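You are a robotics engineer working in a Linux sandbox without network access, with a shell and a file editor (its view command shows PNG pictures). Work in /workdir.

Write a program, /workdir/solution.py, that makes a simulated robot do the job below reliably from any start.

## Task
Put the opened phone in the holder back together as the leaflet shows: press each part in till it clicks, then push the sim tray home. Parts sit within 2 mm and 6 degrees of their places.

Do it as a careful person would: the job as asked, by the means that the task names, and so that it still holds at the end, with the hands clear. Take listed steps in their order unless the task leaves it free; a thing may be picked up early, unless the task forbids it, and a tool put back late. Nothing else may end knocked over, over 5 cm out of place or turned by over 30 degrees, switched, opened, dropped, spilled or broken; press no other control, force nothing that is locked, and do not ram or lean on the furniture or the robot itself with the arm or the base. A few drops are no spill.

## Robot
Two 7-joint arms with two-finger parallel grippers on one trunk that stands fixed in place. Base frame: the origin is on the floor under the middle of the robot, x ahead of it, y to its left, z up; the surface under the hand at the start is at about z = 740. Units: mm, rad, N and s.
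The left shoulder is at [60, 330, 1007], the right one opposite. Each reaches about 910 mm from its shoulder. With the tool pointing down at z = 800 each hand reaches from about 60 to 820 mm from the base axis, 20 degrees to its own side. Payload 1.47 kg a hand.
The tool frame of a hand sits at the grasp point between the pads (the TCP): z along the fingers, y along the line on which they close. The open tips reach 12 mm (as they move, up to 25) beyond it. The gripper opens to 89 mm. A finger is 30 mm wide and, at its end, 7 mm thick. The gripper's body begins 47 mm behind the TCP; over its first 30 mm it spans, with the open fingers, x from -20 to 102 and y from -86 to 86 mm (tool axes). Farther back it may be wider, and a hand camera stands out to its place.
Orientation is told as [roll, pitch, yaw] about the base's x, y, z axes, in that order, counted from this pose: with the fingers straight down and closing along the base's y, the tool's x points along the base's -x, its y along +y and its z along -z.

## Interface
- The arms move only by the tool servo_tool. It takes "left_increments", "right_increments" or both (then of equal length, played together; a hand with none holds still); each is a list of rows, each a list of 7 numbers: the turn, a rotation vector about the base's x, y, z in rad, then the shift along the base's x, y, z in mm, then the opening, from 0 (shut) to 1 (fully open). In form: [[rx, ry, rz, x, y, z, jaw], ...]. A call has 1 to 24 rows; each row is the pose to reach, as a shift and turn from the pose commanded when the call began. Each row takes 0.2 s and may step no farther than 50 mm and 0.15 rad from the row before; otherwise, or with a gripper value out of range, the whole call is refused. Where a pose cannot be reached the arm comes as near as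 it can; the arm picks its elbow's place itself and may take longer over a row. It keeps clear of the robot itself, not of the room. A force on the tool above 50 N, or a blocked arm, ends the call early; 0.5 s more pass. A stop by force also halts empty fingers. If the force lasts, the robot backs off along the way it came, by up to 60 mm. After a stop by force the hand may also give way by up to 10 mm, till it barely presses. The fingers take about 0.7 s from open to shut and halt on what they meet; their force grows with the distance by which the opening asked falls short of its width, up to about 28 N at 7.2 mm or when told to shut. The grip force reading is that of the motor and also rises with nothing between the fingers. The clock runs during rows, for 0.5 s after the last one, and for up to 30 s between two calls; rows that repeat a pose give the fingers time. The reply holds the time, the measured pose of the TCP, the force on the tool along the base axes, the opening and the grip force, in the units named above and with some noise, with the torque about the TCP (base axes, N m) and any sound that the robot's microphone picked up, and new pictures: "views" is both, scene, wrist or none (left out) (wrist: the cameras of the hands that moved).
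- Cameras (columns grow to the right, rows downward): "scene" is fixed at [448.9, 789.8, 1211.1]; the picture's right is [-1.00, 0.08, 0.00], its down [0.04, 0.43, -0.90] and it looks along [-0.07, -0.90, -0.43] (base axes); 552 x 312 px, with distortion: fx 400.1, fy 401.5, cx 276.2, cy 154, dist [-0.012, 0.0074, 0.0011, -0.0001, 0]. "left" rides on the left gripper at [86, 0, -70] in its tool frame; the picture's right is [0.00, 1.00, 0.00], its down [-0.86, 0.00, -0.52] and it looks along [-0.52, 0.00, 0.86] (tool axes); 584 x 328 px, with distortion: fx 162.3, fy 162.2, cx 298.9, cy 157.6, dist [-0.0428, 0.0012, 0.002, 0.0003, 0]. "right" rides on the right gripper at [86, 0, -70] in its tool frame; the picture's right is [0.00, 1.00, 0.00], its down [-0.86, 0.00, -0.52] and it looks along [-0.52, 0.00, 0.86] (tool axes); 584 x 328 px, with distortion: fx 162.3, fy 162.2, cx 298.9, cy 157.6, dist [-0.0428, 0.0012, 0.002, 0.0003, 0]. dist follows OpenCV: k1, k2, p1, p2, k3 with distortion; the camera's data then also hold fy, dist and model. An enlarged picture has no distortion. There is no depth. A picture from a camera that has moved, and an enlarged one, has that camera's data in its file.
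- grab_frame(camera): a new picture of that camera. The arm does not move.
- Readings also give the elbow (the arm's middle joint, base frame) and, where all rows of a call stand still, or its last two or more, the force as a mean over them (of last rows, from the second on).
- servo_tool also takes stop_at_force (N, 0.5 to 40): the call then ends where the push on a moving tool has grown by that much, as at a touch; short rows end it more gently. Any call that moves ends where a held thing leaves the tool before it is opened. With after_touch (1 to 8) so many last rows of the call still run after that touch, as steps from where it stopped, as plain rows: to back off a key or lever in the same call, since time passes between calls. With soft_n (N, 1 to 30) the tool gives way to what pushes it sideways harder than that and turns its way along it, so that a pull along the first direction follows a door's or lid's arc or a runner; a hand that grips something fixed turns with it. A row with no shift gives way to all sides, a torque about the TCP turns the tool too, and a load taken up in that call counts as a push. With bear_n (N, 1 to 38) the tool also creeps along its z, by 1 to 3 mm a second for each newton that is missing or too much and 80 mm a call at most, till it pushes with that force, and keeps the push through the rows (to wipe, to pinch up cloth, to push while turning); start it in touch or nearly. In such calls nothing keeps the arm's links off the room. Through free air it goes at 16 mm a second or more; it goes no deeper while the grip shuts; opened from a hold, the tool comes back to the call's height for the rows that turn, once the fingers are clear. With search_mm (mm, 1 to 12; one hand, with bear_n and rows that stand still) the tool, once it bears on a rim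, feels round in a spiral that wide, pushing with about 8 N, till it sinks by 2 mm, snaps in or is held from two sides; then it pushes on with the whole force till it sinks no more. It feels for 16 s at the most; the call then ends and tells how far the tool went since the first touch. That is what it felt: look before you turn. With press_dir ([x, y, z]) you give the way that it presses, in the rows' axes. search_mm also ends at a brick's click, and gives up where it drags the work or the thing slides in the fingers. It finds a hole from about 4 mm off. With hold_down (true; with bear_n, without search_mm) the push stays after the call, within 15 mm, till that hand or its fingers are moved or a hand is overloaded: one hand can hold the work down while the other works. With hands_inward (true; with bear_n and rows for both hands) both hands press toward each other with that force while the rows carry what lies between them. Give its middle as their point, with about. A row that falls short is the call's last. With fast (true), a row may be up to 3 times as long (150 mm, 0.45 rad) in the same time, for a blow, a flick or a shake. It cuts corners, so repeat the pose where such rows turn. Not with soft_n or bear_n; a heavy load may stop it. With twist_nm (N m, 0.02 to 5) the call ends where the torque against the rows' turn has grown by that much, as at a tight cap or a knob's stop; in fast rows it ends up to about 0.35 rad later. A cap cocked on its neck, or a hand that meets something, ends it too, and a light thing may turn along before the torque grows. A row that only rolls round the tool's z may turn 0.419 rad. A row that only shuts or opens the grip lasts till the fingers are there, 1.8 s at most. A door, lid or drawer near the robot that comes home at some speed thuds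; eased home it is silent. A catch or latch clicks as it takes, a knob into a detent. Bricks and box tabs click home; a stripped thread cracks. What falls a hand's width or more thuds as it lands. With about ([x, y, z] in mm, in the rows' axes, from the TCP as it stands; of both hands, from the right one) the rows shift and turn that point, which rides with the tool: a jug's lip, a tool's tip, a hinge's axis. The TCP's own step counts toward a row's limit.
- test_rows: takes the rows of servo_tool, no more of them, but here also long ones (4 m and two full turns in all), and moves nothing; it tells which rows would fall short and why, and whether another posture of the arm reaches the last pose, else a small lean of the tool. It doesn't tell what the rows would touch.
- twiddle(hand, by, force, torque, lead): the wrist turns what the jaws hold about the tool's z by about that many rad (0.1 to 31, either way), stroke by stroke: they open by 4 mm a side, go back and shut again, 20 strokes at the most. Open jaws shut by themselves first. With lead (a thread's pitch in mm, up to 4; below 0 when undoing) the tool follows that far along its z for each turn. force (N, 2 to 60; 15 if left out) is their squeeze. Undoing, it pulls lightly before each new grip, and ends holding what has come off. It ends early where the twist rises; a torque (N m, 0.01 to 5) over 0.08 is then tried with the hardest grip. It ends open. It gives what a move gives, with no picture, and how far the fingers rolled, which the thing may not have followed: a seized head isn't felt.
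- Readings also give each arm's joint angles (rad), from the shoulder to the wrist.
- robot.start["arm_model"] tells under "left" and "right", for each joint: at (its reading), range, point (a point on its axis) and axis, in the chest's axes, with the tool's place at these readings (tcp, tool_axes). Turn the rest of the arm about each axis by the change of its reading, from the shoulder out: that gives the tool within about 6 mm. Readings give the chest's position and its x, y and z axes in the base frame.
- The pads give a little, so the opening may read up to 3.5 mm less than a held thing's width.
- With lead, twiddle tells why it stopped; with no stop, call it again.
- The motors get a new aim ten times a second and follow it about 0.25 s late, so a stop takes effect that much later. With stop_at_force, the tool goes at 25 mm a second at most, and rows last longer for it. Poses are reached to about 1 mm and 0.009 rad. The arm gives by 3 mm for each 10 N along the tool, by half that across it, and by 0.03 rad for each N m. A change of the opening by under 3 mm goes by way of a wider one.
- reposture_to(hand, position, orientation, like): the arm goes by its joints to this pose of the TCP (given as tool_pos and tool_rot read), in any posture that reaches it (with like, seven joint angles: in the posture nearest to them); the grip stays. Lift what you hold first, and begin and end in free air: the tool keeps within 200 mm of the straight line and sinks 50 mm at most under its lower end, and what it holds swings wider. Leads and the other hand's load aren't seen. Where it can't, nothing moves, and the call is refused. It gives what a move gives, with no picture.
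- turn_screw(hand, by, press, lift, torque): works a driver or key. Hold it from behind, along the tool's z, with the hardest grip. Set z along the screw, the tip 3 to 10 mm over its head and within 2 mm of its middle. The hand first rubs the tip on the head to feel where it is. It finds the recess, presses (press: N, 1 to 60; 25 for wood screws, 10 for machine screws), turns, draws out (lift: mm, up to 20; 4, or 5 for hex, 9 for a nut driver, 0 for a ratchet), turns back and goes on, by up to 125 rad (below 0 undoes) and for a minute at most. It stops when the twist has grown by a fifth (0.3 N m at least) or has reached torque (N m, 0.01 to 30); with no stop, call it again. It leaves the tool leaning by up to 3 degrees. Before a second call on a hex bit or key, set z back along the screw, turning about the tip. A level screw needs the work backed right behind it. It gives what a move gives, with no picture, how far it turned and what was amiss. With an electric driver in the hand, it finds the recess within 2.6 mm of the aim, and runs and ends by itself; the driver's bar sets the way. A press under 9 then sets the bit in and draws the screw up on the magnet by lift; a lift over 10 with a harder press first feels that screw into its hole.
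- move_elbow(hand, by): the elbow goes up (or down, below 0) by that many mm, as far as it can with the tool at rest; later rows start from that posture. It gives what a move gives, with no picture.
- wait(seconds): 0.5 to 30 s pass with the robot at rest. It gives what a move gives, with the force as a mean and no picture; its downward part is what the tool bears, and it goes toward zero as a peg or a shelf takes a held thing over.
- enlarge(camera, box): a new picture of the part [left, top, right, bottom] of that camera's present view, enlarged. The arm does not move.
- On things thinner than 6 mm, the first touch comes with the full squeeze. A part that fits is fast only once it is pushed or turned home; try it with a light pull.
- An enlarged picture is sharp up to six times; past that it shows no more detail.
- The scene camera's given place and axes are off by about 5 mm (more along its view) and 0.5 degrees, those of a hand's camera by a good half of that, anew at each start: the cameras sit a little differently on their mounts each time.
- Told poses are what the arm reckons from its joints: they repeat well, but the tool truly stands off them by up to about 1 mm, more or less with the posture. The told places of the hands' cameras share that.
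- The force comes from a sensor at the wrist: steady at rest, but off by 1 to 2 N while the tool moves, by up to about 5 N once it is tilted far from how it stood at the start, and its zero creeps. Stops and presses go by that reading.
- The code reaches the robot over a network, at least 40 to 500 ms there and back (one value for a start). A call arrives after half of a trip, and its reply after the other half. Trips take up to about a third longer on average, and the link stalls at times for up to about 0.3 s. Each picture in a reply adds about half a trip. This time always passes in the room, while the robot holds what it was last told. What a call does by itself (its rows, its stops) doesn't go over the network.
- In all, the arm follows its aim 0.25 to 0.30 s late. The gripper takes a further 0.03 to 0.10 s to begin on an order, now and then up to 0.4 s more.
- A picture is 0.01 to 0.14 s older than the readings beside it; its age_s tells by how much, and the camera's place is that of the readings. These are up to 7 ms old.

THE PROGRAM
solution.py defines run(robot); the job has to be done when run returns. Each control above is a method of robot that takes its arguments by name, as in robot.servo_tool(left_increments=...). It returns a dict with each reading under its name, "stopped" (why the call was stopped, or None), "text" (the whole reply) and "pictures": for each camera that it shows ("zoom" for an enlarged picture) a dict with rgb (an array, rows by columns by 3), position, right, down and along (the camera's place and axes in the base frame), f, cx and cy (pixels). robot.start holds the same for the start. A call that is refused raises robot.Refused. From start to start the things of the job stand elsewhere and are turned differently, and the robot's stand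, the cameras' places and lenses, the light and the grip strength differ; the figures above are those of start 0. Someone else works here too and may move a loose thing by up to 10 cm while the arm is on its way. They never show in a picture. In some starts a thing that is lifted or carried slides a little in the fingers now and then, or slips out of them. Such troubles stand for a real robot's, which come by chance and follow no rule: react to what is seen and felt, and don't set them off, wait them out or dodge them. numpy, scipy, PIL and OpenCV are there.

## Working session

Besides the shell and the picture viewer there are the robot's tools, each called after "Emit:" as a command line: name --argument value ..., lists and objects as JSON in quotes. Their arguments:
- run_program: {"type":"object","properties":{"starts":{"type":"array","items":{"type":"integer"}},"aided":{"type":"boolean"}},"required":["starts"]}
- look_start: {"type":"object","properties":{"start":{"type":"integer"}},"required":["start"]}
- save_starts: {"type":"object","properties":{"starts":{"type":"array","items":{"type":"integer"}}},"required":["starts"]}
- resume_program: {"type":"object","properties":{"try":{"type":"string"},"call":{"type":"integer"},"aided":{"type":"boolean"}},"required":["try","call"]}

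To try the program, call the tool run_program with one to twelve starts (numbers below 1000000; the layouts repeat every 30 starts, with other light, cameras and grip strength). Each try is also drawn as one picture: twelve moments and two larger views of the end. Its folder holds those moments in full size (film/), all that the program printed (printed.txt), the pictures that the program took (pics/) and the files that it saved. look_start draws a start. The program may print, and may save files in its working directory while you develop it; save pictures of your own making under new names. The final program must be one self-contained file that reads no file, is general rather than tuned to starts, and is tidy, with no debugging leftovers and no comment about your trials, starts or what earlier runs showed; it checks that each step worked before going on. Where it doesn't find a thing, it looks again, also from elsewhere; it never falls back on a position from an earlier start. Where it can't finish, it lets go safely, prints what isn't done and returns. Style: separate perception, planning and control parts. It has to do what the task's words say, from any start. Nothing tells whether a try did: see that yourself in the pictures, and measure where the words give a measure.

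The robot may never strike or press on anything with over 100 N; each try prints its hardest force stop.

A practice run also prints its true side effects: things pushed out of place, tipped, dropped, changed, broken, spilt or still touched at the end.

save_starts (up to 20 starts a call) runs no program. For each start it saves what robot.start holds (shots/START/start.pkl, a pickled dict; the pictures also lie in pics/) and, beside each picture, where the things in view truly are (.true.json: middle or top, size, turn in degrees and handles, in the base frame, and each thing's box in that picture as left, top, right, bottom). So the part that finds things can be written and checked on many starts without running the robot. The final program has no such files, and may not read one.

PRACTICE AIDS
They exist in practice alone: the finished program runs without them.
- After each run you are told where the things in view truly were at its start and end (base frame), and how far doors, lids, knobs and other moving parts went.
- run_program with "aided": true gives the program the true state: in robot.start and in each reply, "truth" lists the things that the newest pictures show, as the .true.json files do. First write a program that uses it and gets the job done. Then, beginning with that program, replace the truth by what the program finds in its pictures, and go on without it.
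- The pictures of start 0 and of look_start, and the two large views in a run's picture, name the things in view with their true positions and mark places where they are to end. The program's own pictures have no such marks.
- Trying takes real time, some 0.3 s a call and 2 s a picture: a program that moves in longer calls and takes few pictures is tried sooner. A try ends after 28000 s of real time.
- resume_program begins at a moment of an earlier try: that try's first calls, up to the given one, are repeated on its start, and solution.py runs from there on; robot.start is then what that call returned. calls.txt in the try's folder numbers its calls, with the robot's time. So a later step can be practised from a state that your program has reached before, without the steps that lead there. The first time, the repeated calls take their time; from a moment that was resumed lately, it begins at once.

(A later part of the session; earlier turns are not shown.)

```bash
cd /workdir; cat src/g*.py
```

```text
# ---------------------------------------------------------------------------------------------------------------------
# Planning
# ---------------------------------------------------------------------------------------------------------------------

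FINGER = 15.0  # half the width of a finger
OPEN = 88.8    # the widest opening
LEANS = np.radians(np.arange(0, 35, 2))
PRESS_LEAN = 0.35
NEAR = 12.0    # from how far off a part is drawn into its place
GIVE = 0.36    # how far the arm gives for each newton that it presses with
PINCH_LEANS = np.radians([48, 38, 0, -30, 56, 63])

# hand:  the hand's pose in the part's frame
# width: the part's width between the pads
# slack: how far short of that pose the fingers may come to rest, when they are to go down till they touch
Grip = namedtuple("Grip", "hand width slack")


class Trouble(Exception):
    """A step that did not work."""


class Lost(Trouble):
    """A part that a search did not find."""


class Jammed(Trouble):
    """A step that another attempt would not mend."""


def tip_depth(gap):
    """How far the fingertips reach beyond the TCP."""
    return np.interp(gap, [0, 8.1, 18.1, 35.9, 58.1, 75.8, OPEN], [24.3, 24.9, 25.1, 24.1, 21.3, 16.8, 12.2])


CORNER = np.array([0.5 - FINGER, 0, -tip_depth(0)])  # the corner of the shut fingertips that feels and presses


def hand_points(gap):
    """Points on the fingers, under the gripper's body and round the wrist."""
    section = [(x, 0) for x in range(-15, 16, 3)] + list(product((-FINGER, 0, FINGER), range(4, 45, 5)))
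    fingers = [(x, side * (gap / 2 + share * (6.5 + up / 3.5)), up - tip_depth(gap))
               for x, up in section for side in (-1, 1) for share in (0.1, 0.55, 1)]
    body = list(product(np.linspace(-102, 20, 7), np.linspace(-86, 86, 9), [47]))
    wrist = [(75 * np.cos(angle), 75 * np.sin(angle), 150) for angle in np.arange(12) * np.pi / 6]
    return np.array(fingers + body + wrist)


def box_points(shape, scale=1.0, margin=0.0, count=2):
    """A grid over the underside and the top of the box round a shape."""
    u, v = (np.linspace(-1, 1, count) * (scale * half + margin) for half in shape.half)
    return np.array(list(product(u, v, (shape.heights.min(), shape.heights.max()))))


class Relief:
    """A map, in cells of 1 mm, of how high the things stand that the hands have to keep clear of."""

    SPAN = 600

    def __init__(self, phone, mat, side, fitted, waiting):
        self.phone, self.corner = phone, phone.origin[:2] - self.SPAN
        self.map = np.full((2 * self.SPAN, 2 * self.SPAN), phone.origin[2] - PHONE_FLOOR)
        self.add(phone, HOLDER)
        self.add(mat, SHAPES[f"{side} mat"].slabs)
        for part in PARTS:
            slabs, body = SHAPES[part.name].slabs, SHAPES[part.name].body
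            if part in fitted:
                self.add(phone * part.seat, slabs)
            if part.side == side:
                pedestal = body._replace(length=PEDESTAL * body.length, width=PEDESTAL * body.width, corner=0, top=0)
                self.add(mat * part.rest, slabs if part in waiting else [pedestal])
        self.map = cv2.dilate(self.map, np.ones((3, 3)))

    def cells(self, points):
        return tuple(np.clip(np.round(points[:, :2] - self.corner).astype(int), 0, 2 * self.SPAN - 1).T)

    def add(self, frame, slabs):
        size = int(max(np.hypot(abs(s.u) + s.length / 2, abs(s.v) + s.width / 2) for s in slabs)) + 1
        points = np.mgrid[-size:size + 1, -size:size + 1, :1].reshape(3, -1).T + frame.origin
        owner = slab_at(slabs, frame.read(points)[:, :2])
        cells, tops = self.cells(points[owner >= 0]), np.array([s.top for s in slabs])[owner[owner >= 0]]
        self.map[cells] = np.maximum(self.map[cells], frame.origin[2] + tops)

    def height(self, points):
        return self.map[self.cells(np.atleast_2d(points))]

    def sighted(self, eye, point):
        """Where the line of sight through a point comes down to a thing that lies on the relief."""
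        heights = self.phone.origin[2] + np.arange(15, -PHONE_FLOOR, -1)
        line = eye + np.outer((heights - eye[2]) / (point[2] - eye[2]), point - eye)
        return line[np.argmax(heights < self.height(line) + 3)]

    def hides(self, eye, points):
        """The share of the points that something hides from the eye."""
        rays = (eye - points) / (eye - points)[:, 2:]
        return np.any([self.height(points + up * rays) > points[:, 2] + up for up in range(5, 40, 2)], axis=0).mean()

    def clearance(self, hand, gap):
        """How far the hand is above everything; a hand that would stand in the leaflet has none."""
        points = hand.place(hand_points(gap))
        beyond = self.phone.read(points)[:, 0] - LEAFLET - 0.4 * (points[:, 2] - self.phone.origin[2])
        return (points[:, 2] - self.height(points)).min() if beyond.max() < 0 else -np.inf


class Reach:
    """Which poses an arm takes at ease: the elbow up and a little bent, the wrist short of its stops."""

    TWIST = (0.2, 5.3)

    def __init__(self, start, side):
        model = start["arm_model"][side]
        shoulder, elbow, wrist = (np.array(model["point"][i]) for i in (1, 3, 5))
        self.shoulder = np.array(start["chest position"]) + shoulder @ np.array(start["chest axes"])
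        self.length = np.linalg.norm(elbow - shoulder) + np.linalg.norm(wrist - elbow) - 12
        self.tool = abs((wrist - model["tcp"]) @ model["tool_axes"][2])
        self.offset = np.sqrt(np.sum((wrist - model["tcp"]) ** 2) - self.tool ** 2)
        self.outward = 1 if side == "left" else -1

    def bearing(self, point):
        return np.arctan2(point[1] - self.shoulder[1], point[0] - self.shoulder[0])

    def twist(self, pose):
        """How far the wrist is turned from its first stop, where the camera is on the shoulder's side."""
        return wrap(self.outward * (pose.yaw - self.bearing(pose.origin)) - 2.8) + 2.8

    def yaw(self, pose):
        """The pose's yaw, counted within the turn that the wrist allows."""
        return self.bearing(pose.origin) + self.outward * self.twist(pose)

    def facing(self, point, yaw=0.0):
        """A level frame at the point, turned as nearly to the yaw as the wrist allows."""
        twist = np.clip(self.twist(at(*point, yaw)), self.TWIST[0] + 0.1, self.TWIST[1] - 0.1)
        return at(*point, self.bearing(point) + self.outward * twist)

    def allows(self, *poses):
        for pose in poses:
            x, y, z = pose.read(self.shoulder)
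            span = np.hypot(z - self.tool, np.hypot(x, y) - self.offset)
            if span > self.length or not self.TWIST[0] < self.twist(pose) < self.TWIST[1]:
                return False
        return True

    def serves(self, pose):
        """Whether the hand can come down to the pose from above."""
        return self.allows(pose, pose.raised(25))

    def nearest(self, pose):
        """The pose, moved toward the shoulder if it is out of reach, or away from it if the arm would be cramped."""
        away = turn(self.bearing(pose.origin))[:, 0]
        pose = pose.shifted(away * max(450 - (pose.origin - self.shoulder) @ away, 0))
        return next(filter(self.allows, (pose.shifted(-back * away) for back in range(0, 400, 5))), pose)

    def lean_to(self, spot, place, least=0.0):
        """The hand pose that brings a spot of the hand to a level frame, leaning outward no more than it must.

        A hand that is to lean by some least angle leans about its closing line alone.
        """
        toward = at(yaw=0 if least else self.bearing(place.origin) - place.yaw)
        for lean in np.maximum(LEANS, least):
            pose = place * toward * at(pitch=-lean) * toward.inverse() * at(*-np.array(spot))
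            if self.serves(pose):
                return pose
        raise Trouble("it is out of reach")


def turns_of(part):
    """The turns after which a part looks as before."""
    count = part.symmetry or 8
    return [at(yaw=2 * np.pi * k / count) for k in range(count)]


def offset(part, pose, place):
    """The part's pose in the frame of a place, turned as nearly like it as its symmetry allows."""
    local = place.inverse() * pose
    rest = wrap(local.yaw, 2 * np.pi / part.symmetry) if part.symmetry else 0
    return local * at(yaw=rest - local.yaw)


def lies_at(part, pose, place, distance, tilt):
    local = offset(part, pose, place)
    return np.hypot(*local.origin[:2]) < distance and abs(local.yaw) < 0.4 and local.tilt < tilt


def lined_up(part, local, tolerance):
    """Whether a part at that pose in its place's frame is fit to be pressed; only a pocket guides it further."""
    swing = min(tolerance / SHAPES[part.name].radius, 0.06) if part is not RIBBON else 0.04
    return np.hypot(*local.origin[:2]) < (1.2 if part in UNGUIDED else tolerance) and abs(local.yaw) < swing


def sits(part, local):
    """Whether a part may stay at that pose in its place's frame, once it has clicked."""
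    return np.hypot(*local.origin[:2]) < (1.5 if part in UNGUIDED else 3) and abs(local.yaw) < 0.07


def plan_drag(part, local):
    """The spot by which a part at that pose in its place's frame is drawn home, and the spot's shift."""
    spots = part.crown + np.outer((1, -1), UNGUIDED.get(part, (0, 0, 0)))
    shifts = (spots - local.place(spots)) * [1, 1, 0]
    farther = np.linalg.norm(shifts, axis=1).argmax()
    return local.place(spots[farther]), shifts[farther]


def grips_of(part):
    """The ways to take a part from its pedestal, the best first. Leaning fingers hold it near their low corner."""
    body = SHAPES[part.name].body
    leans = LEANS[LEANS > 0.5] if part is RIBBON else LEANS
    for half_turn, lean, quarters, sign in product((0, 2), leans, part.grips, (-1, 1)):
        width = body.length if quarters % 2 else body.width
        hold = at(*part.hold, (quarters + half_turn) * QUARTER)
        if part is not TRAY:
            hand = hold * at(pitch=sign * lean) * at(-sign * (FINGER - 3) * (lean > 0))
        elif half_turn == 0 and lean < 0.25:
            hand = (hold * at(-FINGER) * at(pitch=sign * lean) * at(FINGER)).raised(sign * lean * FINGER + lean * 5)
        else:
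            continue
        yield Grip(hand * at(z=tip_depth(width)), width, 0)


def plan_grip(reach, part, pose, goal):
    """A grip with which the arm reaches both the part on its pedestal and the pose where it is let go."""
    for grip in grips_of(part):
        if reach.serves(pose * grip.hand) and reach.serves(goal * grip.hand):
            return grip
    raise Trouble("no grip reaches both the part and its place")


def pinches_of(reach, relief, part, pose):
    """The ways to take a part that lies anyhow, by the low corners of the fingers; the best come first."""
    shape = SHAPES[part.name]
    body = shape.body
    thickness = body.top - body.bottom
    depth = max(thickness + 1, 3.8)
    yaws = np.arange(4) * QUARTER if part.symmetry else np.arange(8) * QUARTER / 2
    for share, lean, yaw in product((0, 0.35, -0.35, 0.65, -0.65) if part.symmetry else (0,), PINCH_LEANS, yaws):
        length, width = abs(turn(yaw)[:2, :2].T @ [body.length, body.width]) if part.symmetry else [body.width] * 2
        middle = pose * at(body.u, body.v, body.bottom + thickness / 2, yaw)
        across = middle.axes[:, 1]
        if abs(across[2]) > 0.5 or np.ptp(pose.place(shape.outline) @ across) > min(width + 1, OPEN - 9):
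            continue
        ahead = np.cross(across, [0, 0, 1]) / np.hypot(*across[:2])
        axes = np.column_stack([ahead, across, np.cross(ahead, across)])
        level = Frame(middle.place([share * length / 2, 0, 0]), axes)
        corner = at(-np.sign(lean) * FINGER, 0, tip_depth(width))
        hand = level * at(z=thickness / 2 - depth) * at(pitch=lean) * corner
        slack = depth - (min(2.8, thickness - 0.7) if lean else 2.8)
        opened, shut = (relief.clearance(hand, width + extra) for extra in (6, 1))
        if reach.serves(hand) and opened > -slack and shut > min(opened, 0) - 0.8:
            yield Grip(pose.inverse() * hand, width, slack)


def plan_pinches(reach, relief, part, pose, place):
    """Pinches, each with the turn of the place that it can bring the part to, or else with None."""
    pinches = list(pinches_of(reach, relief, part, pose))
    goals = [place] if part is TRAY else [place * turned for turned in turns_of(part)]
    direct = [(grip, goal) for grip in pinches for goal in goals if grip.hand.tilt < 1
              and reach.serves(goal * grip.hand) and relief.clearance(goal * grip.hand, grip.width + 2) > -7.5]
    return direct or [(grip, None) for grip in sorted(pinches, key=lambda grip: laying(part, grip.hand)[1])]


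def laying(part, hand):
    """How a part, with the hand at that pose in its frame, is laid on flat ground.

    Gives the edge on which it comes down, as a frame whose x points away from the part, and how steeply it then stands.
    """
    shape, options = SHAPES[part.name], []
    points = hand.place(hand_points(0))
    for sign in (1, -1):
        across = at(yaw=np.arctan2(-sign * hand.axes[0, 1], sign * hand.axes[1, 1]))
        hinge = across * at(across.read(shape.outline)[:, 0].max())
        for angle in np.radians(np.arange(0, 150, 3)):
            tipped = hinge * at(pitch=angle) * hinge.inverse()
            if (tipped * hand).tilt < 1.12 and tipped.place(points)[:, 2].min() > (0 if angle > 0.6 else -5):
                options.append((hinge, angle))
                break
    return min(options, key=lambda option: option[1], default=(at(), np.pi))


def free_places(relief, part, mat, near, yaw):
    """Poses on the mat where the part would lie flat with room round it, the nearest to a point and a yaw first."""
    shape, body = SHAPES[part.name], SHAPES[f"{part.side} mat"].body
    support = np.vstack([box_points(shape, 0.5, count=5), box_points(shape, 0, 8, 3)])
    room = box_points(shape, 1, 9, 15)
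    spots = mat.place([(u, v, 0) for u in np.arange(20, body.length, 10) - body.length / 2
                       for v in np.arange(20, body.width, 10) - body.width / 2])
    for step in (0, 1, -1, 2, -2, 3, -3, 4):
        for spot in sorted(spots, key=lambda spot: np.linalg.norm((spot - near)[:2])):
            place = at(*spot[:2], relief.height(spot)[0], yaw + step * QUARTER / 2)
            under, around = (relief.height(place.place(points)) - place.origin[2] for points in (support, room))
            if under.min() > -0.5 and around.max() < 0.5 and place.origin[2] > mat.origin[2] + 2:
                yield place


def ledges(mat, part):
    """Frames at the edges of the pedestals that are empty by that part's turn, with x pointing onto the pedestal."""
    for owner, quarter in product(PARTS[:PARTS.index(part) + 1], range(4)):
        if owner.side == part.side:
            yield mat * owner.rest * at(yaw=quarter * QUARTER) * at(-PEDESTAL * SHAPES[owner.name].half[quarter % 2])


def plan_laying(reach, relief, mat, part, hand, held, gap):
    """Where to put the held part down: the hand's pose then, and the pose in which the part will come to rest.

    It is laid on the mat, right side up. Where the hand cannot turn it that far, it is stood on its edge, to be
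    pinched anew; that takes a ledge, for the fingers to reach down beside.
    """
    def options():
        if thickness > 2.5 and angle > np.arctan2(2 * np.linalg.norm(hinge.origin), thickness + 1) - 0.1:
            for steep, ledge in product(QUARTER + np.array([0, 0.08, 0.16]), list(ledges(mat, part))):
                yield ledge * at(2.5), steep, QUARTER
        for place in free_places(relief, part, mat, hand.origin, relief.phone.yaw):
            yield place * hinge, angle, 0

    hinge, angle = laying(part, held.inverse())
    thickness = SHAPES[part.name].body.top - SHAPES[part.name].body.bottom
    for foot, steep, final in options():
        goal = foot * at(pitch=steep) * hinge.inverse() * held.inverse()
        place = foot * at(pitch=final) * hinge.inverse()
        if reach.serves(goal) and relief.clearance(goal, gap + 8) > (-0.5 if steep > 0.6 else -5):
            if not final or any(laying(part, grip.hand)[1] < 0.8 for grip in pinches_of(reach, relief, part, place)):
                return goal, place
    raise Trouble("there is no room to lay it down")


def shoves_along(reach, relief, shape, pose, way):
    """The pushes along a level frame's x, ever longer, for which both the fingers and the part have room."""
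    points, inner = way.read(pose.place(box_points(shape, count=15))), pose.place(box_points(shape, 1, -2, 15))
    x, _, z = points[abs(points[:, 1]) < 7].T
    step = 1.5 + max((relief.height(inner) - inner[:, 2]).max(), 0)
    for pitch in (-PRESS_LEAN, PRESS_LEAN, 0.6):
        corner = way * at(x.min() - 5, 0, z[x < x.min() + 2].max(), np.pi * (pitch < 0))
        hand, overlap = corner * at(pitch=pitch) * at(-np.sign(pitch) * FINGER, 0, tip_depth(0)), 6
        for run in range(0, 100, 5):
            shift, ahead = (run + 5) * way.axes[:, 0], inner + run * way.axes[:, 0]
            overlap = min(overlap, *(relief.clearance(end, 0) for end in (hand, hand.shifted(shift))))
            blocked = np.any(relief.height(ahead) > ahead[:, 2] + step)
            blocked |= relief.phone.read(ahead)[:, 0].max() > LEAFLET - 50
            if blocked or overlap < 0.8 or not reach.serves(hand) or not reach.serves(hand.shifted(shift)):
                break
            if run % 15 == 10:
                yield hand.raised(-overlap), shift


def plan_shoves(reach, relief, part, pose):
    """The ways to push a part to where it can be pinched, or else toward the robot: the hand's pose and the shift."""
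    def merit(shove):
        pinches = len(list(islice(pinches_of(reach, relief, part, pose.shifted(shove[1])), 6)))
        return 20 * pinches - np.linalg.norm(shove[1]) / 5 if pinches else -shove[1][0] / 20 - 5

    shape, level = SHAPES[part.name], pose.axes[:, np.argmin(abs(pose.axes[2, :2]))]
    yaws = np.arctan2(level[1], level[0]) + np.arange(0, 4, 1 if part.symmetry else 0.5) * QUARTER
    middle = pose.place(box_points(shape)).mean(0)
    ways = [list(shoves_along(reach, relief, shape, pose, at(*middle, yaw))) for yaw in yaws]
    return sorted((max(shoves, key=merit) for shoves in ways if shoves), key=merit, reverse=True)
```

```bash
cd /workdir; cat src/h*.py src/i*.py src/k*.py
```

```text
# ---------------------------------------------------------------------------------------------------------------------
# Control
# ---------------------------------------------------------------------------------------------------------------------

class Progress:
    """What both hands know: roughly where the phone is, what is in it, and how many clicks are still to be heard."""

    def __init__(self):
        self.phone, self.fitted = at(560, 0), []
        self.owed = self.pops = 0

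    def hear(self, reply):
        sounds = " ".join(line for line in reply.get("text", "").splitlines() if line.startswith("heard"))
        if sounds:
            note("   !", sounds)
        self.pops += sounds.count("pop")
        self.owed += sounds.count("pop") - sounds.count("snap") - sounds.count("click")


class Arm:
    """One arm with its gripper and camera."""

    def __init__(self, robot, side, progress):
        self.robot, self.side, self.progress = robot, side, progress
        self.reach = Reach(robot.start, side)
        self.take(robot.start)
        self.aim, self.opening = self.pose, self.gap
        self.lens = View(robot.start["pictures"][side])
        self.eye, self.pictures = self.pose.inverse() * self.lens.told, 1
        self.mount, self.white = np.zeros(6), white_of(self.lens)

    def order(self, control, **arguments):
        try:
            reply = control(**arguments)
        except self.robot.Refused as refusal:
            raise Trouble(f"the robot refused a move ({refusal})")
        self.progress.hear(reply)
        return reply

    def take(self, reply):
        self.reply = reply
        self.pose = at(*self.read("tool_pos"), *self.read("tool_rot")[::-1])

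    def read(self, name):
        return np.array(self.reply[f"{self.side}_{name}"], float)

    @property
    def gap(self):
        return float(self.read("finger_gap"))

    @property
    def grips(self):
        return self.read("grip_force") > 1.5 and self.gap > 3

    def holds(self, width):
        return self.grips and -2.5 < self.gap - width < 1.5

    def is_at(self, pose, distance):
        miss = pose.step_to(self.pose)
        return np.linalg.norm(miss[:3]) < distance and np.linalg.norm(miss[3:]) < 0.015 + distance / 150

    def play(self, poses, openings=None, **options):
        """Send poses as the rows of one call. Tells whether something stopped the hand."""
        rows = [[*Rotation.from_matrix(pose.axes @ self.aim.axes.T).as_rotvec().tolist(),
                 *(pose.origin - self.aim.origin).tolist(), float(opening / OPEN)]
                for pose, opening in zip(poses, openings or [self.opening] * len(poses))]
        self.take(self.order(self.robot.servo_tool, **{f"{self.side}_increments": rows}, **options))
        stopped = self.reply["stopped"]
        if stopped and "stop_at_force" not in options or not stopped and not self.is_at(poses[-1], 8):
            note("   !", stopped, poses[-1].step_to(self.pose), self.gap, self.read("joint angles"))
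        self.aim = poses[-1] if not stopped and self.is_at(poses[-1], 8) else self.pose
        if stopped and "left the tool" in stopped:
            raise Trouble("it left the fingers")
        return bool(stopped)

    def unwind(self, pose):
        """Go to a pose in free air by the joints, into the plain posture with the elbow up."""
        reach = self.reach
        like = [-reach.outward * reach.bearing(pose.origin), 0.4, 0, 1.9, 0, 1, reach.twist(pose) - np.pi]
        self.take(self.order(self.robot.reposture_to, hand=self.side, position=pose.origin.tolist(),
                             orientation=Rotation.from_matrix(pose.axes).as_euler("xyz").tolist(),
                             like=[float(angle) for angle in like]))
        self.aim = self.pose

    def path(self, start, goal, pace):
        """Poses from start to goal, at most `pace` mm apart, turning the way that the wrist allows."""
        def numbers(pose):
            lean = Rotation.from_matrix(pose.axes @ turn(-pose.yaw)).as_rotvec()
            return np.array([*pose.origin, self.reach.yaw(pose), *lean])

        first, last = numbers(start), numbers(goal)
        shift, swing, tilt = (np.linalg.norm(change) for change in np.split(last - first, [3, 4]))
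        steps = np.linspace(first, last, int(max(shift / pace, (swing + tilt) / 0.13)) + 2)[1:]
        return [Frame(step[:3], Rotation.from_rotvec(step[4:]).as_matrix() @ turn(step[3])) for step in steps]

    def move(self, *goals, pace=40, opening=None, rest=1, **options):
        """Go through the goals in straight lines, as far as the arm follows. Tells whether something stopped it."""
        if opening is not None:
            self.opening = float(np.clip(opening, 0, OPEN))
        poses = [pose for start, goal in zip((self.aim, *goals), goals) for pose in self.path(start, goal, pace)]
        poses += poses[-1:] * rest
        for rows in np.array_split(poses, (len(poses) - 1) // 22 + 1):
            stopped = self.play(list(rows), **options)
            if self.aim is not rows[-1]:
                break
        return stopped

    def travel(self, goal, floor, load, opening=None):
        """Go up till the hand and the points of its load are above the floor, then across, and down to the goal."""
        def clear(pose):
            return pose.raised(max(floor - pose.place(points)[:, 2].min(), 0))

        def glide(*goals, **options):
            if self.move(*goals, pace=pace, **options):
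                raise Trouble("the hand met something on its way")

        points, pace = np.vstack([hand_points(0), *load]), 20 if load else 30
        if opening not in (None, self.opening) and not self.is_at(clear(self.pose), 5):
            glide(clear(self.aim), rest=0)
        glide(*map(clear, [self.aim, *self.path(self.aim, goal, pace - 1)]), opening=opening)
        if not self.is_at(clear(goal), 6) or not load and abs(self.read("joint angles")[0]) > 2.2:
            note("* unwinding", self.read("joint angles"), clear(goal).step_to(self.pose))
            glide(clear(self.aim).raised(40))
            try:
                self.unwind(clear(goal).raised(40))
            except Trouble:
                glide(clear(goal).raised(40))
        for _ in range(3):
            if self.is_at(goal, 1):
                return
            if not self.is_at(self.aim, 1):
                self.aim = self.pose
            glide(goal, **{"stop_at_force": 7} if goal.origin[2] < clear(goal).origin[2] - 12 else {})
        if not self.is_at(goal, 3):
            raise Trouble("the arm does not get there")

    def ease_fingers(self, opening):
        """Move the fingers slowly: shut at speed, they tip a thin part over."""
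        openings = [*np.linspace(self.opening, opening, 13)[1:], opening, opening]
        self.opening = opening
        self.play([self.aim] * len(openings), openings)

    def feel(self, shift, force=2.0, pace=0.8):
        """Creep by the shift till the push has grown by the force. Tells whether it did."""
        return self.move(self.aim.shifted(shift), pace=pace, rest=0, stop_at_force=force)

    def settle(self, goal, tolerance, hop=(0, 0, 3)):
        """The arm lands with some scatter: hop off and land again till it is within the tolerances of the goal."""
        aim = goal
        for _ in range(8):
            miss = self.pose.origin - goal.origin
            if np.all(abs(miss) <= tolerance):
                break
            aim = aim.shifted(-0.3 * miss)
            if self.move(aim.shifted(hop), aim, pace=4, stop_at_force=4):
                break

    def view(self, picture):
        """The camera's told place is steadier than the hand's, so each picture also tells where the hand is."""
        view = View(picture, self.mount, self.white)
        self.pictures += 1
        self.eye = self.eye.nudged(self.eye.step_to(self.pose.inverse() * view.told) / self.pictures)
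        self.pose = view.told * self.eye.inverse()
        return view

    def look_around(self):
        return self.view(self.order(self.robot.grab_frame, camera=self.side)["pictures"][self.side])

    def look(self, pose, radius):
        """An enlarged picture of what lies within the radius of a pose."""
        return self.look_at(pose.place([radius * turn(angle)[:, 0] for angle in np.arange(8) * np.pi / 4]))

    def look_at(self, points, margin=0):
        """An enlarged picture of some points."""
        pixels = self.lens.project(points, (self.pose * self.eye).nudged(self.mount))
        size = self.lens.size * np.clip(((np.ptp(pixels, axis=0) + 2 * margin) / self.lens.size).max(), 1 / 6, 1)
        corner = np.clip((pixels.min(0) + pixels.max(0) - size) / 2, 0, self.lens.size - size)
        box = [*corner.tolist(), *(corner + size).tolist()]
        return self.view(self.order(self.robot.enlarge, camera=self.side, box=box)["pictures"]["zoom"])


# ---------------------------------------------------------------------------------------------------------------------
# The job: finding things
# ---------------------------------------------------------------------------------------------------------------------

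MISS = {}


def note(*words):
    pass


class Finder:
    """Finds things with one arm. The arms reckon places a little differently, so each keeps its own measurements."""

    def __init__(self, robot, side, progress):
        self.arm, self.progress = Arm(robot, side, progress), progress
        self.reach = self.arm.reach
        self.rest = self.reach.facing((540, 450 * self.reach.outward, TABLE + 170))
        self.phone = self.mat = None
        self.part = None         # the part being worked on
        self.whereabouts = None  # where it was last, once it is off its pedestal
        self.held = None         # its pose in the hand's frame, while it is held
        self.overviews = {}      # the mat and the phone, as they were before each part was picked up

    @property
    def table(self):
        return TABLE if self.phone is None else self.phone.origin[2] - PHONE_FLOOR

    @property
    def shape(self):
        return SHAPES[self.part.name]

    @property
    def seat(self):
        return self.phone * self.part.seat

    @property
    def middle(self):
        return at(*(self.phone.origin + self.mat.origin)[:2] / 2, self.table)

    def relief(self):
        return Relief(self.phone, self.mat, self.arm.side, self.progress.fitted, PARTS[PARTS.index(self.part) + 1:])

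    def go(self, goal, opening=None):
        """Travel clear above everything on the table."""
        load = [self.held.place(box_points(self.shape))] if self.held else []
        self.arm.travel(goal, self.table + (43 if load else 51), load, opening)

    def park(self):
        self.go(self.rest, OPEN)

    def view_from(self, point, height, yaw=0.0):
        """Bring the open hand over a point, or as near to that as it reaches upright."""
        self.go(self.reach.nearest(self.reach.facing((point[0], point[1], self.table + height), yaw)), OPEN)

    def face(self, point, distance, yaw=0.0):
        """Point the open hand at a point, from that far above it."""
        self.go(self.reach.lean_to((0, 0, -distance), self.reach.facing(point, yaw)), OPEN)

    def touch(self, point, slack, force=2.0, yaw=0.0):
        """Lower a corner of the shut fingers onto a point whose height is known within the slack. Gives its height."""
        pose = self.reach.lean_to(CORNER, self.reach.facing(point, yaw), PRESS_LEAN)
        self.go(pose.raised(slack + 6), 0)
        self.arm.move(pose.raised(slack), pace=4, stop_at_force=4)
        if not self.arm.feel([0, 0, -2 * slack], force):
            raise Trouble("the fingers felt nothing there")
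        return self.arm.pose.place(CORNER)[2]

    def survey(self, name, z, near, yaw=0.0):
        """Find the phone or a mat in wide pictures, from several places if need be."""
        centre = near
        for shift in ((-120, 0), (-120, 0), (-200, 90), (-200, -90), (0, 0), (-60, 120), (-60, -120)):
            self.view_from(at(*centre[:2], 0, yaw).place([*shift, 0]), 230, yaw)
            match = locate(self.arm.look_around(), SHAPES[name], at(*near[:2], z), 260, np.pi, count=5)
            note("survey", name, match)
            if match.score > 0.55 and match.colour > 0.55:
                return match.pose
            centre = match.pose.origin if centre is near else near
        raise Trouble(f"the {name} is not to be seen")

    def measure_phone(self):
        """Find the phone, and from it how the camera sits on the hand."""
        arm = self.arm
        for swing in (0, 0.25, -0.25):
            rough = self.progress.phone = self.survey("phone", TABLE + PHONE_FLOOR, self.progress.phone.origin)
            views = []
            for back, height, yaw in ((95, 130, 0), (13, 90, 2.5), (13, 90, 1.0), (13, 90, -0.7)):
                self.view_from(rough.place([-back, 0, 0]), height, (yaw + swing) * self.reach.outward)
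                views.append(arm.look(rough * at(-13), 52))
            seen = locate(views[-1], SHAPES["battery bed"], rough, 16, 0.06, (9, 9, 9, 1e-3, 1e-3, 0.1)).pose
            mount, phone, agreement = calibrate(views, rough, self.touch(seen.place([-30, 0, 0]), 10))
            note("phone", phone, mount * [1, 1, 1, 1e3, 1e3, 1e3], agreement)
            if agreement > 0.75:
                arm.mount, self.phone = mount, phone
                return
        raise Trouble("the pictures of the phone do not agree")

    def marks_in_sight(self, hand, part, gap):
        """The phone's marks that are not hidden with the hand and the part at these poses in the phone's frame."""
        marks, eye = phone_with(self.progress.fitted), self.arm.eye.nudged(self.arm.mount).origin
        half = self.shape.body.length / 2, self.shape.body.width / 2
        shown = marks.only(lambda points: unhidden(hand.read(points), eye, gap, hand.inverse() * part, half))
        return shown if len(shown.points) > 0.3 * len(marks.points) else None

    def refresh_phone(self, marks):
        """Measure the phone anew, since the arm's reckoning shifts with its posture. Tells whether it was seen."""
        view = self.arm.look_at(self.phone.place(marks.outline), 8)
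        starts = [self.phone * at(u, v) for u, v in ((0, 0), (2.5, 0), (-2.5, 0), (0, 2.5), (0, -2.5))]
        match = max((fit([view], marks, start, self.phone, (3, 3, 3, 0.003, 0.003, 0.01)) for start in starts),
                    key=lambda match: match.score)
        note("approach", self.part.name, match, view, self.phone, dict(shown=marks.outline, n=len(self.progress.fitted)), self.arm.read("joint angles")[:3])
        if match.score > 0.5:
            self.phone = match.pose.levelled()
        return match.score > 0.5

    def inspect(self, guess):
        """Look closely at the part's pedestal, and feel how high the part lies. Gives its pose, or None."""
        part = self.part
        self.face(guess.origin, 55)
        view = self.arm.look(guess, self.shape.radius + 10)
        match = locate(view, self.shape, guess, 10, 0.12 if part.symmetry else 0, (20, 20, 1, 1e-3, 1e-3, 0.5))
        note("inspect", part.name, match, view, guess)
        if not convincing(match):
            return None
        pose = view.slide(match.pose, self.touch(match.pose.place(part.crown), 4.5) - part.crown[2])
        note("felt", pose.origin[2] - self.table, "seen", match.pose.origin[2] - self.table)
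        pose = fit([view], self.shape, pose, pose, LYING).pose
        self.mat = self.mat.shifted(pose.origin - guess.origin)
        return pose

    def find_on_mat(self):
        """The pose of the part on its pedestal, or None. Where it is not, the mat may have been moved."""
        pose = self.mat and self.inspect(self.mat * self.part.rest)
        if pose is None:
            last = self.mat or self.phone.shifted([0, 240 * self.reach.outward, 0])
            seen = self.survey(f"{self.arm.side} mat", self.table, last.origin, QUARTER * self.reach.outward)
            self.mat = seen * at(yaw=wrap(seen.yaw - last.yaw, QUARTER) + last.yaw - seen.yaw)
            pose = self.inspect(self.mat * self.part.rest)
        return pose

    def find_in_phone(self, yaw):
        """The pose of the part where it lies near its place with about that yaw, or None."""
        arm, part, shape = self.arm, self.part, self.shape
        self.face(self.seat.origin, 55)
        marks = self.marks_in_sight(self.phone.inverse() * arm.pose, part.seat.raised(2), OPEN)
        if marks:
            self.refresh_phone(marks)
        guess = (self.seat * at(yaw=yaw - self.seat.yaw)).raised(1.2 if self.progress.owed > 0 else 0.2)
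        view = arm.look(guess, shape.radius + NEAR)
        if part is not COVER:
            shape = shape.only(lambda points: view.covers(self.phone.raised(RIM), (75, 35), guess.place(points)))
        match = locate(view, shape, guess, NEAR, 0.35 if part.symmetry else 0, (9, 9, 0.25, 0.1, 0.1, 0.3), 4)
        note("in phone", part.name, match, view, guess)
        return match.pose if convincing(match) else None

    def overlook(self):
        """A picture of the mat, the phone and all that lies round them."""
        self.face(self.middle.origin + [25, 0, 0], 240)
        return self.arm.look_at(self.middle.place(list(product((-150, 170), (-230, 230), [0]))))

    def outlooks(self, points, yaws):
        """The yaws for a look at the points, those with a free view first."""
        relief, eye = self.relief(), self.arm.eye.raised(55).origin
        eyes = {yaw: self.reach.facing(points.mean(0), yaw).place(eye) for yaw in yaws}
        return sorted(yaws, key=lambda yaw: max(relief.hides(eyes[yaw], points), 0.1))

    def confirm(self, shape, pose):
        """Look closely at what may be the shape, from two sides. Gives its pose, or None if it is something else."""
        if pose.tilt > 0.5:
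            yaws = np.arctan2(*-pose.axes[1::-1, 2]) + np.array([-0.7, 0.7, 0])
        else:
            yaws = np.array([0, 1.4, 2.3, 3.2, 4.1]) * self.reach.outward
        views = []
        for yaw in self.outlooks(pose.place(shape.outline), yaws)[:2]:
            self.face([*pose.origin[:2], max(pose.origin[2], self.table + 8)], 55, yaw)
            views.append(self.arm.look(at(*pose.origin), shape.radius + 14))
            starts = [pose, *search(views[-1], shape, pose, 14, 0.2, 2)]
            match = refit(views[-1:], shape, starts, (8, 5, 3, 3))
            note("confirm", self.part.name, match, views[-1], pose, dict(under=shape is not self.shape))
            if not convincing(match):
                return None
            pose, first = match.pose, pose
        match = refit(views, shape, [crossing(views, first, pose)], (8, 5, 3, 3))
        note("* both", self.part.name, match, match.pose.origin[2] - self.table, np.degrees(match.pose.tilt))
        return match.pose if match.score > 0.5 and match.colour > (0.62 if match.pose.tilt < 0.9 else 0.2) else None

    def identify(self, point, pair):
        """The pose of the part if it lies near the point, on its top, its back or its side; else None.

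        An empty pocket looks much like a part's back, so that counts only where a pair of overviews shows a change.
        """
        for yaw in self.outlooks(point + box_points(self.shape, 0, 5), np.array([0, 2.1, 4.2]) * self.reach.outward):
            self.face([*point[:2], max(point[2], self.table + 8)], 55 + self.shape.radius / 2, yaw)
            view, scores = self.arm.look(at(*point), self.shape.radius + 18), [0]
            for shape, side in ((self.shape, at()), (self.shape.underside(), OVER)):
                match = recognise(view, shape, point)
                note("suspect", self.part.name, match, view, np.degrees(match.pose.tilt), dict(under=side is OVER, point=point))
                pose = match.score > 0.68 and convincing(match) and self.confirm(shape, match.pose)
                if pose and (side is not OVER or not pair or has_changed(pair, pose.place(shape.spots))):
                    return pose * side
                scores.append(match.score * (match.colour > 0.1 and not pose))
            if max(scores) < 0.5:
                break
        return None

    def suspects(self, point, pair):
        """Where the part may have got to: first where something has changed, then where something stands out."""
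        def spots(earlier, view, plane, radius, covered):
            def wanted(points):
                hidden = np.any([view.covers(frame, half, points) for frame, half in covered], axis=0)
                return ~hidden & (self.phone.read(points)[..., 0] < LEAFLET - 40)

            found = blots(view, earlier, self.shape, plane.raised(9), radius, wanted)
            return [self.relief().sighted(view.camera.origin, spot) for spot in islice(found, 2)]

        def pedestals(parts):
            return [(self.mat * part.rest, SHAPES[part.name].half + 3) for part in parts if part.side == self.arm.side]

        index, phone = PARTS.index(self.part), (self.phone.raised(RIM), (84, 40))
        if pair:
            known = pedestals([self.part]) if index in self.overviews else [phone, *pedestals(PARTS[:index + 1])]
            yield from spots(*pair, self.middle, 300, known)
        for spot in (point, (self.mat * self.part.rest).origin):
            yield [*spot[:2], self.relief().height(spot)[0] + 2]
        bolts = [(self.phone * at(0, v, -20), (8, 8)) for v in (-72, 72)]
        for yaw in (QUARTER * self.reach.outward, 0):
            self.face([*point[:2], self.table], 260, yaw)
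            view = self.arm.look(at(*point[:2], self.table), 200)
            note("hunt", self.part.name, view)
            known = [phone, *bolts, *pedestals(PARTS[index + 1:])]
            yield from spots(None, view, at(*point[:2], self.table), 200, known)

    def hunt(self, point):
        """The pose of the part, which was last known to be at a point."""
        pair, tried = None, []
        if self.overviews:
            pair = self.overviews.get(PARTS.index(self.part), self.overviews[min(self.overviews)]), self.overlook()
            note("hunt", self.part.name, pair[1])
            seen = locate(pair[1], SHAPES[f"{self.arm.side} mat"], self.mat, 110, 0.6)
            note("mat", seen, self.mat)
            if convincing(seen) and np.hypot(*(seen.pose.origin - self.mat.origin)[:2]) > 4:
                self.mat = seen.pose
        for spot in map(np.array, self.suspects(point, pair)):
            if all(np.linalg.norm((spot - other)[:2]) > 6 for other in tried):
                tried.append(spot)
                pose = self.identify(spot, pair)
                if pose:
                    return pose
        raise Lost("it is nowhere to be seen")

    def see_in_hand(self, grip):
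        """See how the part sits between the fingers. It may have slid down in them."""
        if not self.arm.holds(grip.width):
            raise Trouble("it left the fingers")
        guess = self.arm.pose * self.held
        view = self.arm.look(guess, self.shape.radius + 6)
        along = 1.5 - abs(self.held.axes[1, :2])
        firm, slid = (locate(view, self.shape, guess, 5, 0, (*along * give, 0.7 * give, 0.1, 0.1, 0.02))
                      for give in (1, 4))
        match = slid if slid.score > firm.score + 0.08 else firm
        note("in hand", self.part.name, match, view, guess, "slid" * (match is slid))
        if match.score > 0.5:
            self.held = self.arm.pose.inverse() * match.pose


def assemble(hands):
    for hand in hands.values():
        with suppress(Trouble):
            hand.arm.unwind(hand.rest)
        hand.park()
    working = None
    for side, part in [(side, None) for side in hands] + [(part.side, part) for part in PARTS]:
        if working and working is not hands[side]:
            working.park()
        working = hands[side]
        if part:
            working.fit(part)
        else:
            working.measure_phone()


def run(robot):
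    progress = Progress()
    hands = {side: Fitter(robot, side, progress) for side in ("right", "left")}
    try:
        assemble(hands)
        print("The phone is back together.")
    except Trouble as trouble:
        undone = [part.name for part in PARTS if part not in progress.fitted]
        print(f"Stopped at the {undone[0]}: {trouble}. Not done: {', '.join(undone)}.")
    for hand in hands.values():
        with suppress(Trouble):
            hand.let_go()
            hand.park()
```

```bash
cd /workdir; cat tail_t.py tail_e.py mk.sh part.sh dg.sh final.py; cat devlib.py
```

```text
ONLY=None; DROPS={}; FLIP=[]; STOP=None
_Fitter=Fitter
class Fitter(_Fitter):
    def fit(s,part):
        if ONLY and part.name not in ONLY: return
        print('=====',part.name,'%.0f/%.0fs'%(s.arm.reply['clock'],_time.time()-_T0)); s.flip=part.name in FLIP
        try: super().fit(part); RES.append(part.name+':True')
        except Trouble as t:
            print('TROUBLE',t); RES.append(part.name+':False'); note('* TRUTH',truth_of(s,part))
            if not ONLY: raise
    def hunt(s,point):
        try: p=super().hunt(point)
        except Trouble:
            s.overlook(); note('* TRUTH',truth_of(s,s.part),point); raise
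        t=truth_of(s,s.part); c=p.place(box_points(s.shape).mean(0))
        note('* found',s.phone.read(c)+[0,0,PHONE_FLOOR],'tilt %.0f'%np.degrees(p.tilt),*(('err',np.round(c-t[0]['centre']),'true tilt',t[0]['tilt']) if t else ()),'%.0fs'%(_time.time()-_T0))
        return p
    def drop(s,f):
        a=s.arm; f,side=f if isinstance(f,tuple) else (f,0); r=s.mat*s.part.rest; e=s.seat
        now=a.aim*s.held; d=e.origin-r.origin; d[2]=0; d/=np.linalg.norm(d)
        P=at(*(r.origin+f*(e.origin-r.origin)+[side,0,0]),now.yaw+min(f,1)*wrap(e.yaw-now.yaw)*s.first)*now.levelled().inverse()*now
        s.first=0
        g=P*s.held.inverse()
        if not s.reach.allows(g): g=a.aim.shifted(P.origin-now.origin)
        g=g.raised(s.table+43-min(g.place(hand_points(0))[:,2].min(),(g*s.held).place(box_points(s.shape))[:,2].min()))
        s.go(g.shifted(-25*d)); w=a.gap+5; note('* DROP',f,side)
        try: a.play([g.shifted(k*d) for k in (-20,0,20,30,30)],[a.opening,w,w,w,w])
        except Trouble: pass
        a.opening=w
        raise Trouble('dropped on purpose')
    def lift(s,grip,held):
        super().lift(grip,held); s.first=not grip.slack
        if DROPS.get(s.part.name): s.drop(DROPS[s.part.name].pop(0))
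    def advance(s,pose,failures):
        if s.flip:
            s.flip=False; s.arm.move(s.arm.aim)
            fake=pose*at(z=s.shape.body.top)*OVER
            for _ in range(2):
                grip,_=([(g,None) for g in sorted(pinches_of(s.reach,s.relief(),s.part,fake),key=lambda g:laying(s.part,g.hand)[1])]+[(0,0)])[0]
                if not grip: raise TimeUp
                s.pick(fake,grip); s.lay_down(); fake=s.whereabouts
                if fake.tilt<1: break
            note('* FLIPPED'); s.whereabouts=fake.levelled(); return False
        return super().advance(pose,failures)
    def measure_phone(s):
        if not ONLY or any(p.side==s.arm.side and p.name in ONLY for p in PARTS): super().measure_phone()
_run=run
def run(robot):
    try: _run(robot)
    except TimeUp: RES.append('TIME UP')
    summary(); _print('real %.0f s'%(_time.time()-_T0))
# per-start trouble: MISS on several parts, some latched askew on purpose
import random
LATCH=[]
_F2=Fitter
class Fitter(_F2):
    def draw_in(s,pose,tol):
        if s.part.name in LATCH:
            LATCH.remove(s.part.name); s.whereabouts=at(*s.seat.origin,pose.yaw-offset(s.part,pose,s.seat).yaw); s.press(s.part); pose=s.find_in_phone(s.whereabouts.yaw)
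            note('* latched',s.progress.owed)
        try: super().draw_in(pose,tol)
        finally:
            if s.part in UNGUIDED:
                s.face(s.seat.origin,55); r=s.arm.robot.grab_frame(camera=s.arm.side).get('truth',[])
                g=lambda n:next((np.array(t['centre']+[t['yaw']]) for t in r if n in t['name']),np.full(4,np.nan))
                note('* true',g(TRUE[s.part.name])-g('opened teal phone')-[*s.part.seat.origin[:2],0,0])
_run2=run
def run(robot):
    rnd=random.Random(int(robot.start['pictures']['left']['rgb'].astype(int).sum()))
    def off(lo,hi):
        a=rnd.uniform(0,6.28); r=rnd.uniform(lo,hi); return r*np.cos(a),r*np.sin(a)
    sg=lambda:rnd.choice((-1,1))
    a=rnd.uniform(-1.9,0.3); r=rnd.uniform(5,10)
    MISS.update({'vibration motor':(r*np.cos(a),r*np.sin(a)),'ribbon':(*off(0,2.5),0,sg()*rnd.uniform(.1,.25)),'shield':(*off(2,3),0,sg()*.06),'cover':off(2,3.2)})
    for n in ('ribbon','shield','cover'):
        if rnd.random()<.45: LATCH.append(n)
    note('* MISS',*(np.array(v) for v in MISS.values()),LATCH)
    _run2(robot)
#!/bin/bash
cat src/[a-y]_*.py devlib.py - > solution.py
awk -v p="===== $2" 'index($0,p)==1{on=1;print;next} /^=====/{on=0} on' runs/$1/notes.txt | grep -v "${3:-^inspect\|^felt\|^before}" | sed 's/  */ /g; s/; the commanded pose is now the measured one//' | cut -c1-${4:-110}
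# digest: dg.sh RUNPREFIX [maxlines] [extra exclude]
for d in runs/$1*; do echo "## $d"; grep -av "^inspect\|^felt\|^before\|^suspect\|^hunt\|^confirm\|^approach\|^\* both\|^grip\|pinch short\|^down\|^in hand\|^survey\|^phone\|on purpose\|^press\|^tray\|^slot\|^floor${3:+\\|$3}" $d/notes.txt | sed 's/  */ /g; s/\[ /[/g; s/; the commanded pose is now the measured one//; s/.foot_top.*//; s/\(\.[0-9]\)[0-9]/\1/g' | uniq -c | sed 's/^ *1 //' | cut -c1-125 | head -${2:-40}; done
"""Builds solution.py from src/ without the development notes."""
import ast, glob, re
text = "".join(open(f).read() for f in sorted(glob.glob("src/[a-y]_*.py")))
text = text.replace(' * at(*MISS.pop(self.part.name, ()))', '')
text = text.replace('MISS = {}\n\n\ndef note(*words):\n    pass\n\n\n', '\n')
tree, lines, drop = ast.parse(text), text.split("\n"), set()
def is_note(n): return isinstance(n, ast.Expr) and isinstance(n.value, ast.Call) and getattr(n.value.func, "id", "") == "note"
for n in ast.walk(tree):
    if is_note(n) or isinstance(n, ast.If) and not n.orelse and all(map(is_note, n.body)):
        drop |= set(range(n.lineno - 1, n.end_lineno))
text = "\n".join(l for i, l in enumerate(lines) if i not in drop)
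text = re.sub(r"\n{4,}", "\n\n\n", text)
ast.parse(text)
assert "note(" not in text and "MISS" not in text
open("solution.py", "w").write(text)
print(len(text.split("\n")), "lines; long:", [i + 1 for i, l in enumerate(text.split("\n")) if len(l) > 120])
import pickle
np.set_printoptions(precision=2,suppress=True,linewidth=170)
LOG=[]
def note(*w):
    out=[]; view=[x for x in w if isinstance(x,View)]; m=[x for x in w if isinstance(x,Match)]; fr=[x for x in w if isinstance(x,Frame)]
    for x in w:
        if isinstance(x,Match):
            d=fr[0].step_to(x.pose)*[1,1,1,57.3,57.3,57.3] if fr else np.r_[x.pose.origin,np.degrees(x.pose.yaw)]
            out.append('%s s%.2f c%.2f'%(np.round(d,1),x.score,x.colour))
        elif isinstance(x,Frame):
            if not m: out.append(str(np.r_[x.origin,np.degrees(x.yaw)]))
        elif isinstance(x,(View,dict)): pass
        elif isinstance(x,(float,np.floating)): out.append('%.2f'%x)
        else: out.append(str(x))
    if view:
        v=view[0]; fz=lambda f:(f.origin,f.axes)
        LOG.append(dict(tag=w[0],name=w[1],img=np.clip(v.image,0,255).astype(np.uint8),camera=fz(v.camera),focal=v.focal,centre=v.centre,dist=v.dist,pose=fz(m[0].pose) if m else None,guess=fz(fr[0]) if fr else None))
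        LOG[-1].update(*[x for x in w if isinstance(x,dict)])
        with open('log.pkl','ab') as f: pickle.dump(LOG[-1],f)
        out.append('#%d'%(len(LOG)-1))
    print(*out)
RES=[]; _print=print; _f=open('notes.txt','w')
def print(*a): _print(*a,file=_f); _f.flush()
def summary(): _print('FAILED',[r for r in RES if 'True' not in r])
TRUE={'main board':'green main board','large camera':'large silver camera','small camera':'small gold camera','earpiece':'black earpiece','vibration motor':'motor','charging board':'blue charging board','loudspeaker':'grey loudspeaker','battery':'silver phone battery','ribbon':'orange ribbon link','shield':'black board shield','cover':'teal back cover','sim tray':'loaded sim tray'}
def truth_of(h,part):
    r=h.arm.robot.grab_frame(camera=h.arm.side)
    return [{k:t[k] for k in ('centre','yaw','tilt','foot_top_z','size')} for t in r.get('truth',[]) if TRUE[part.name] in t['name']]
import time as _time
_T0=_time.time(); LIMIT=900
class TimeUp(BaseException): pass
_order=Arm.order
def _guarded(s,*a,**k):
    if _time.time()-_T0>LIMIT: raise TimeUp
    return _order(s,*a,**k)
Arm.order=_guarded
```

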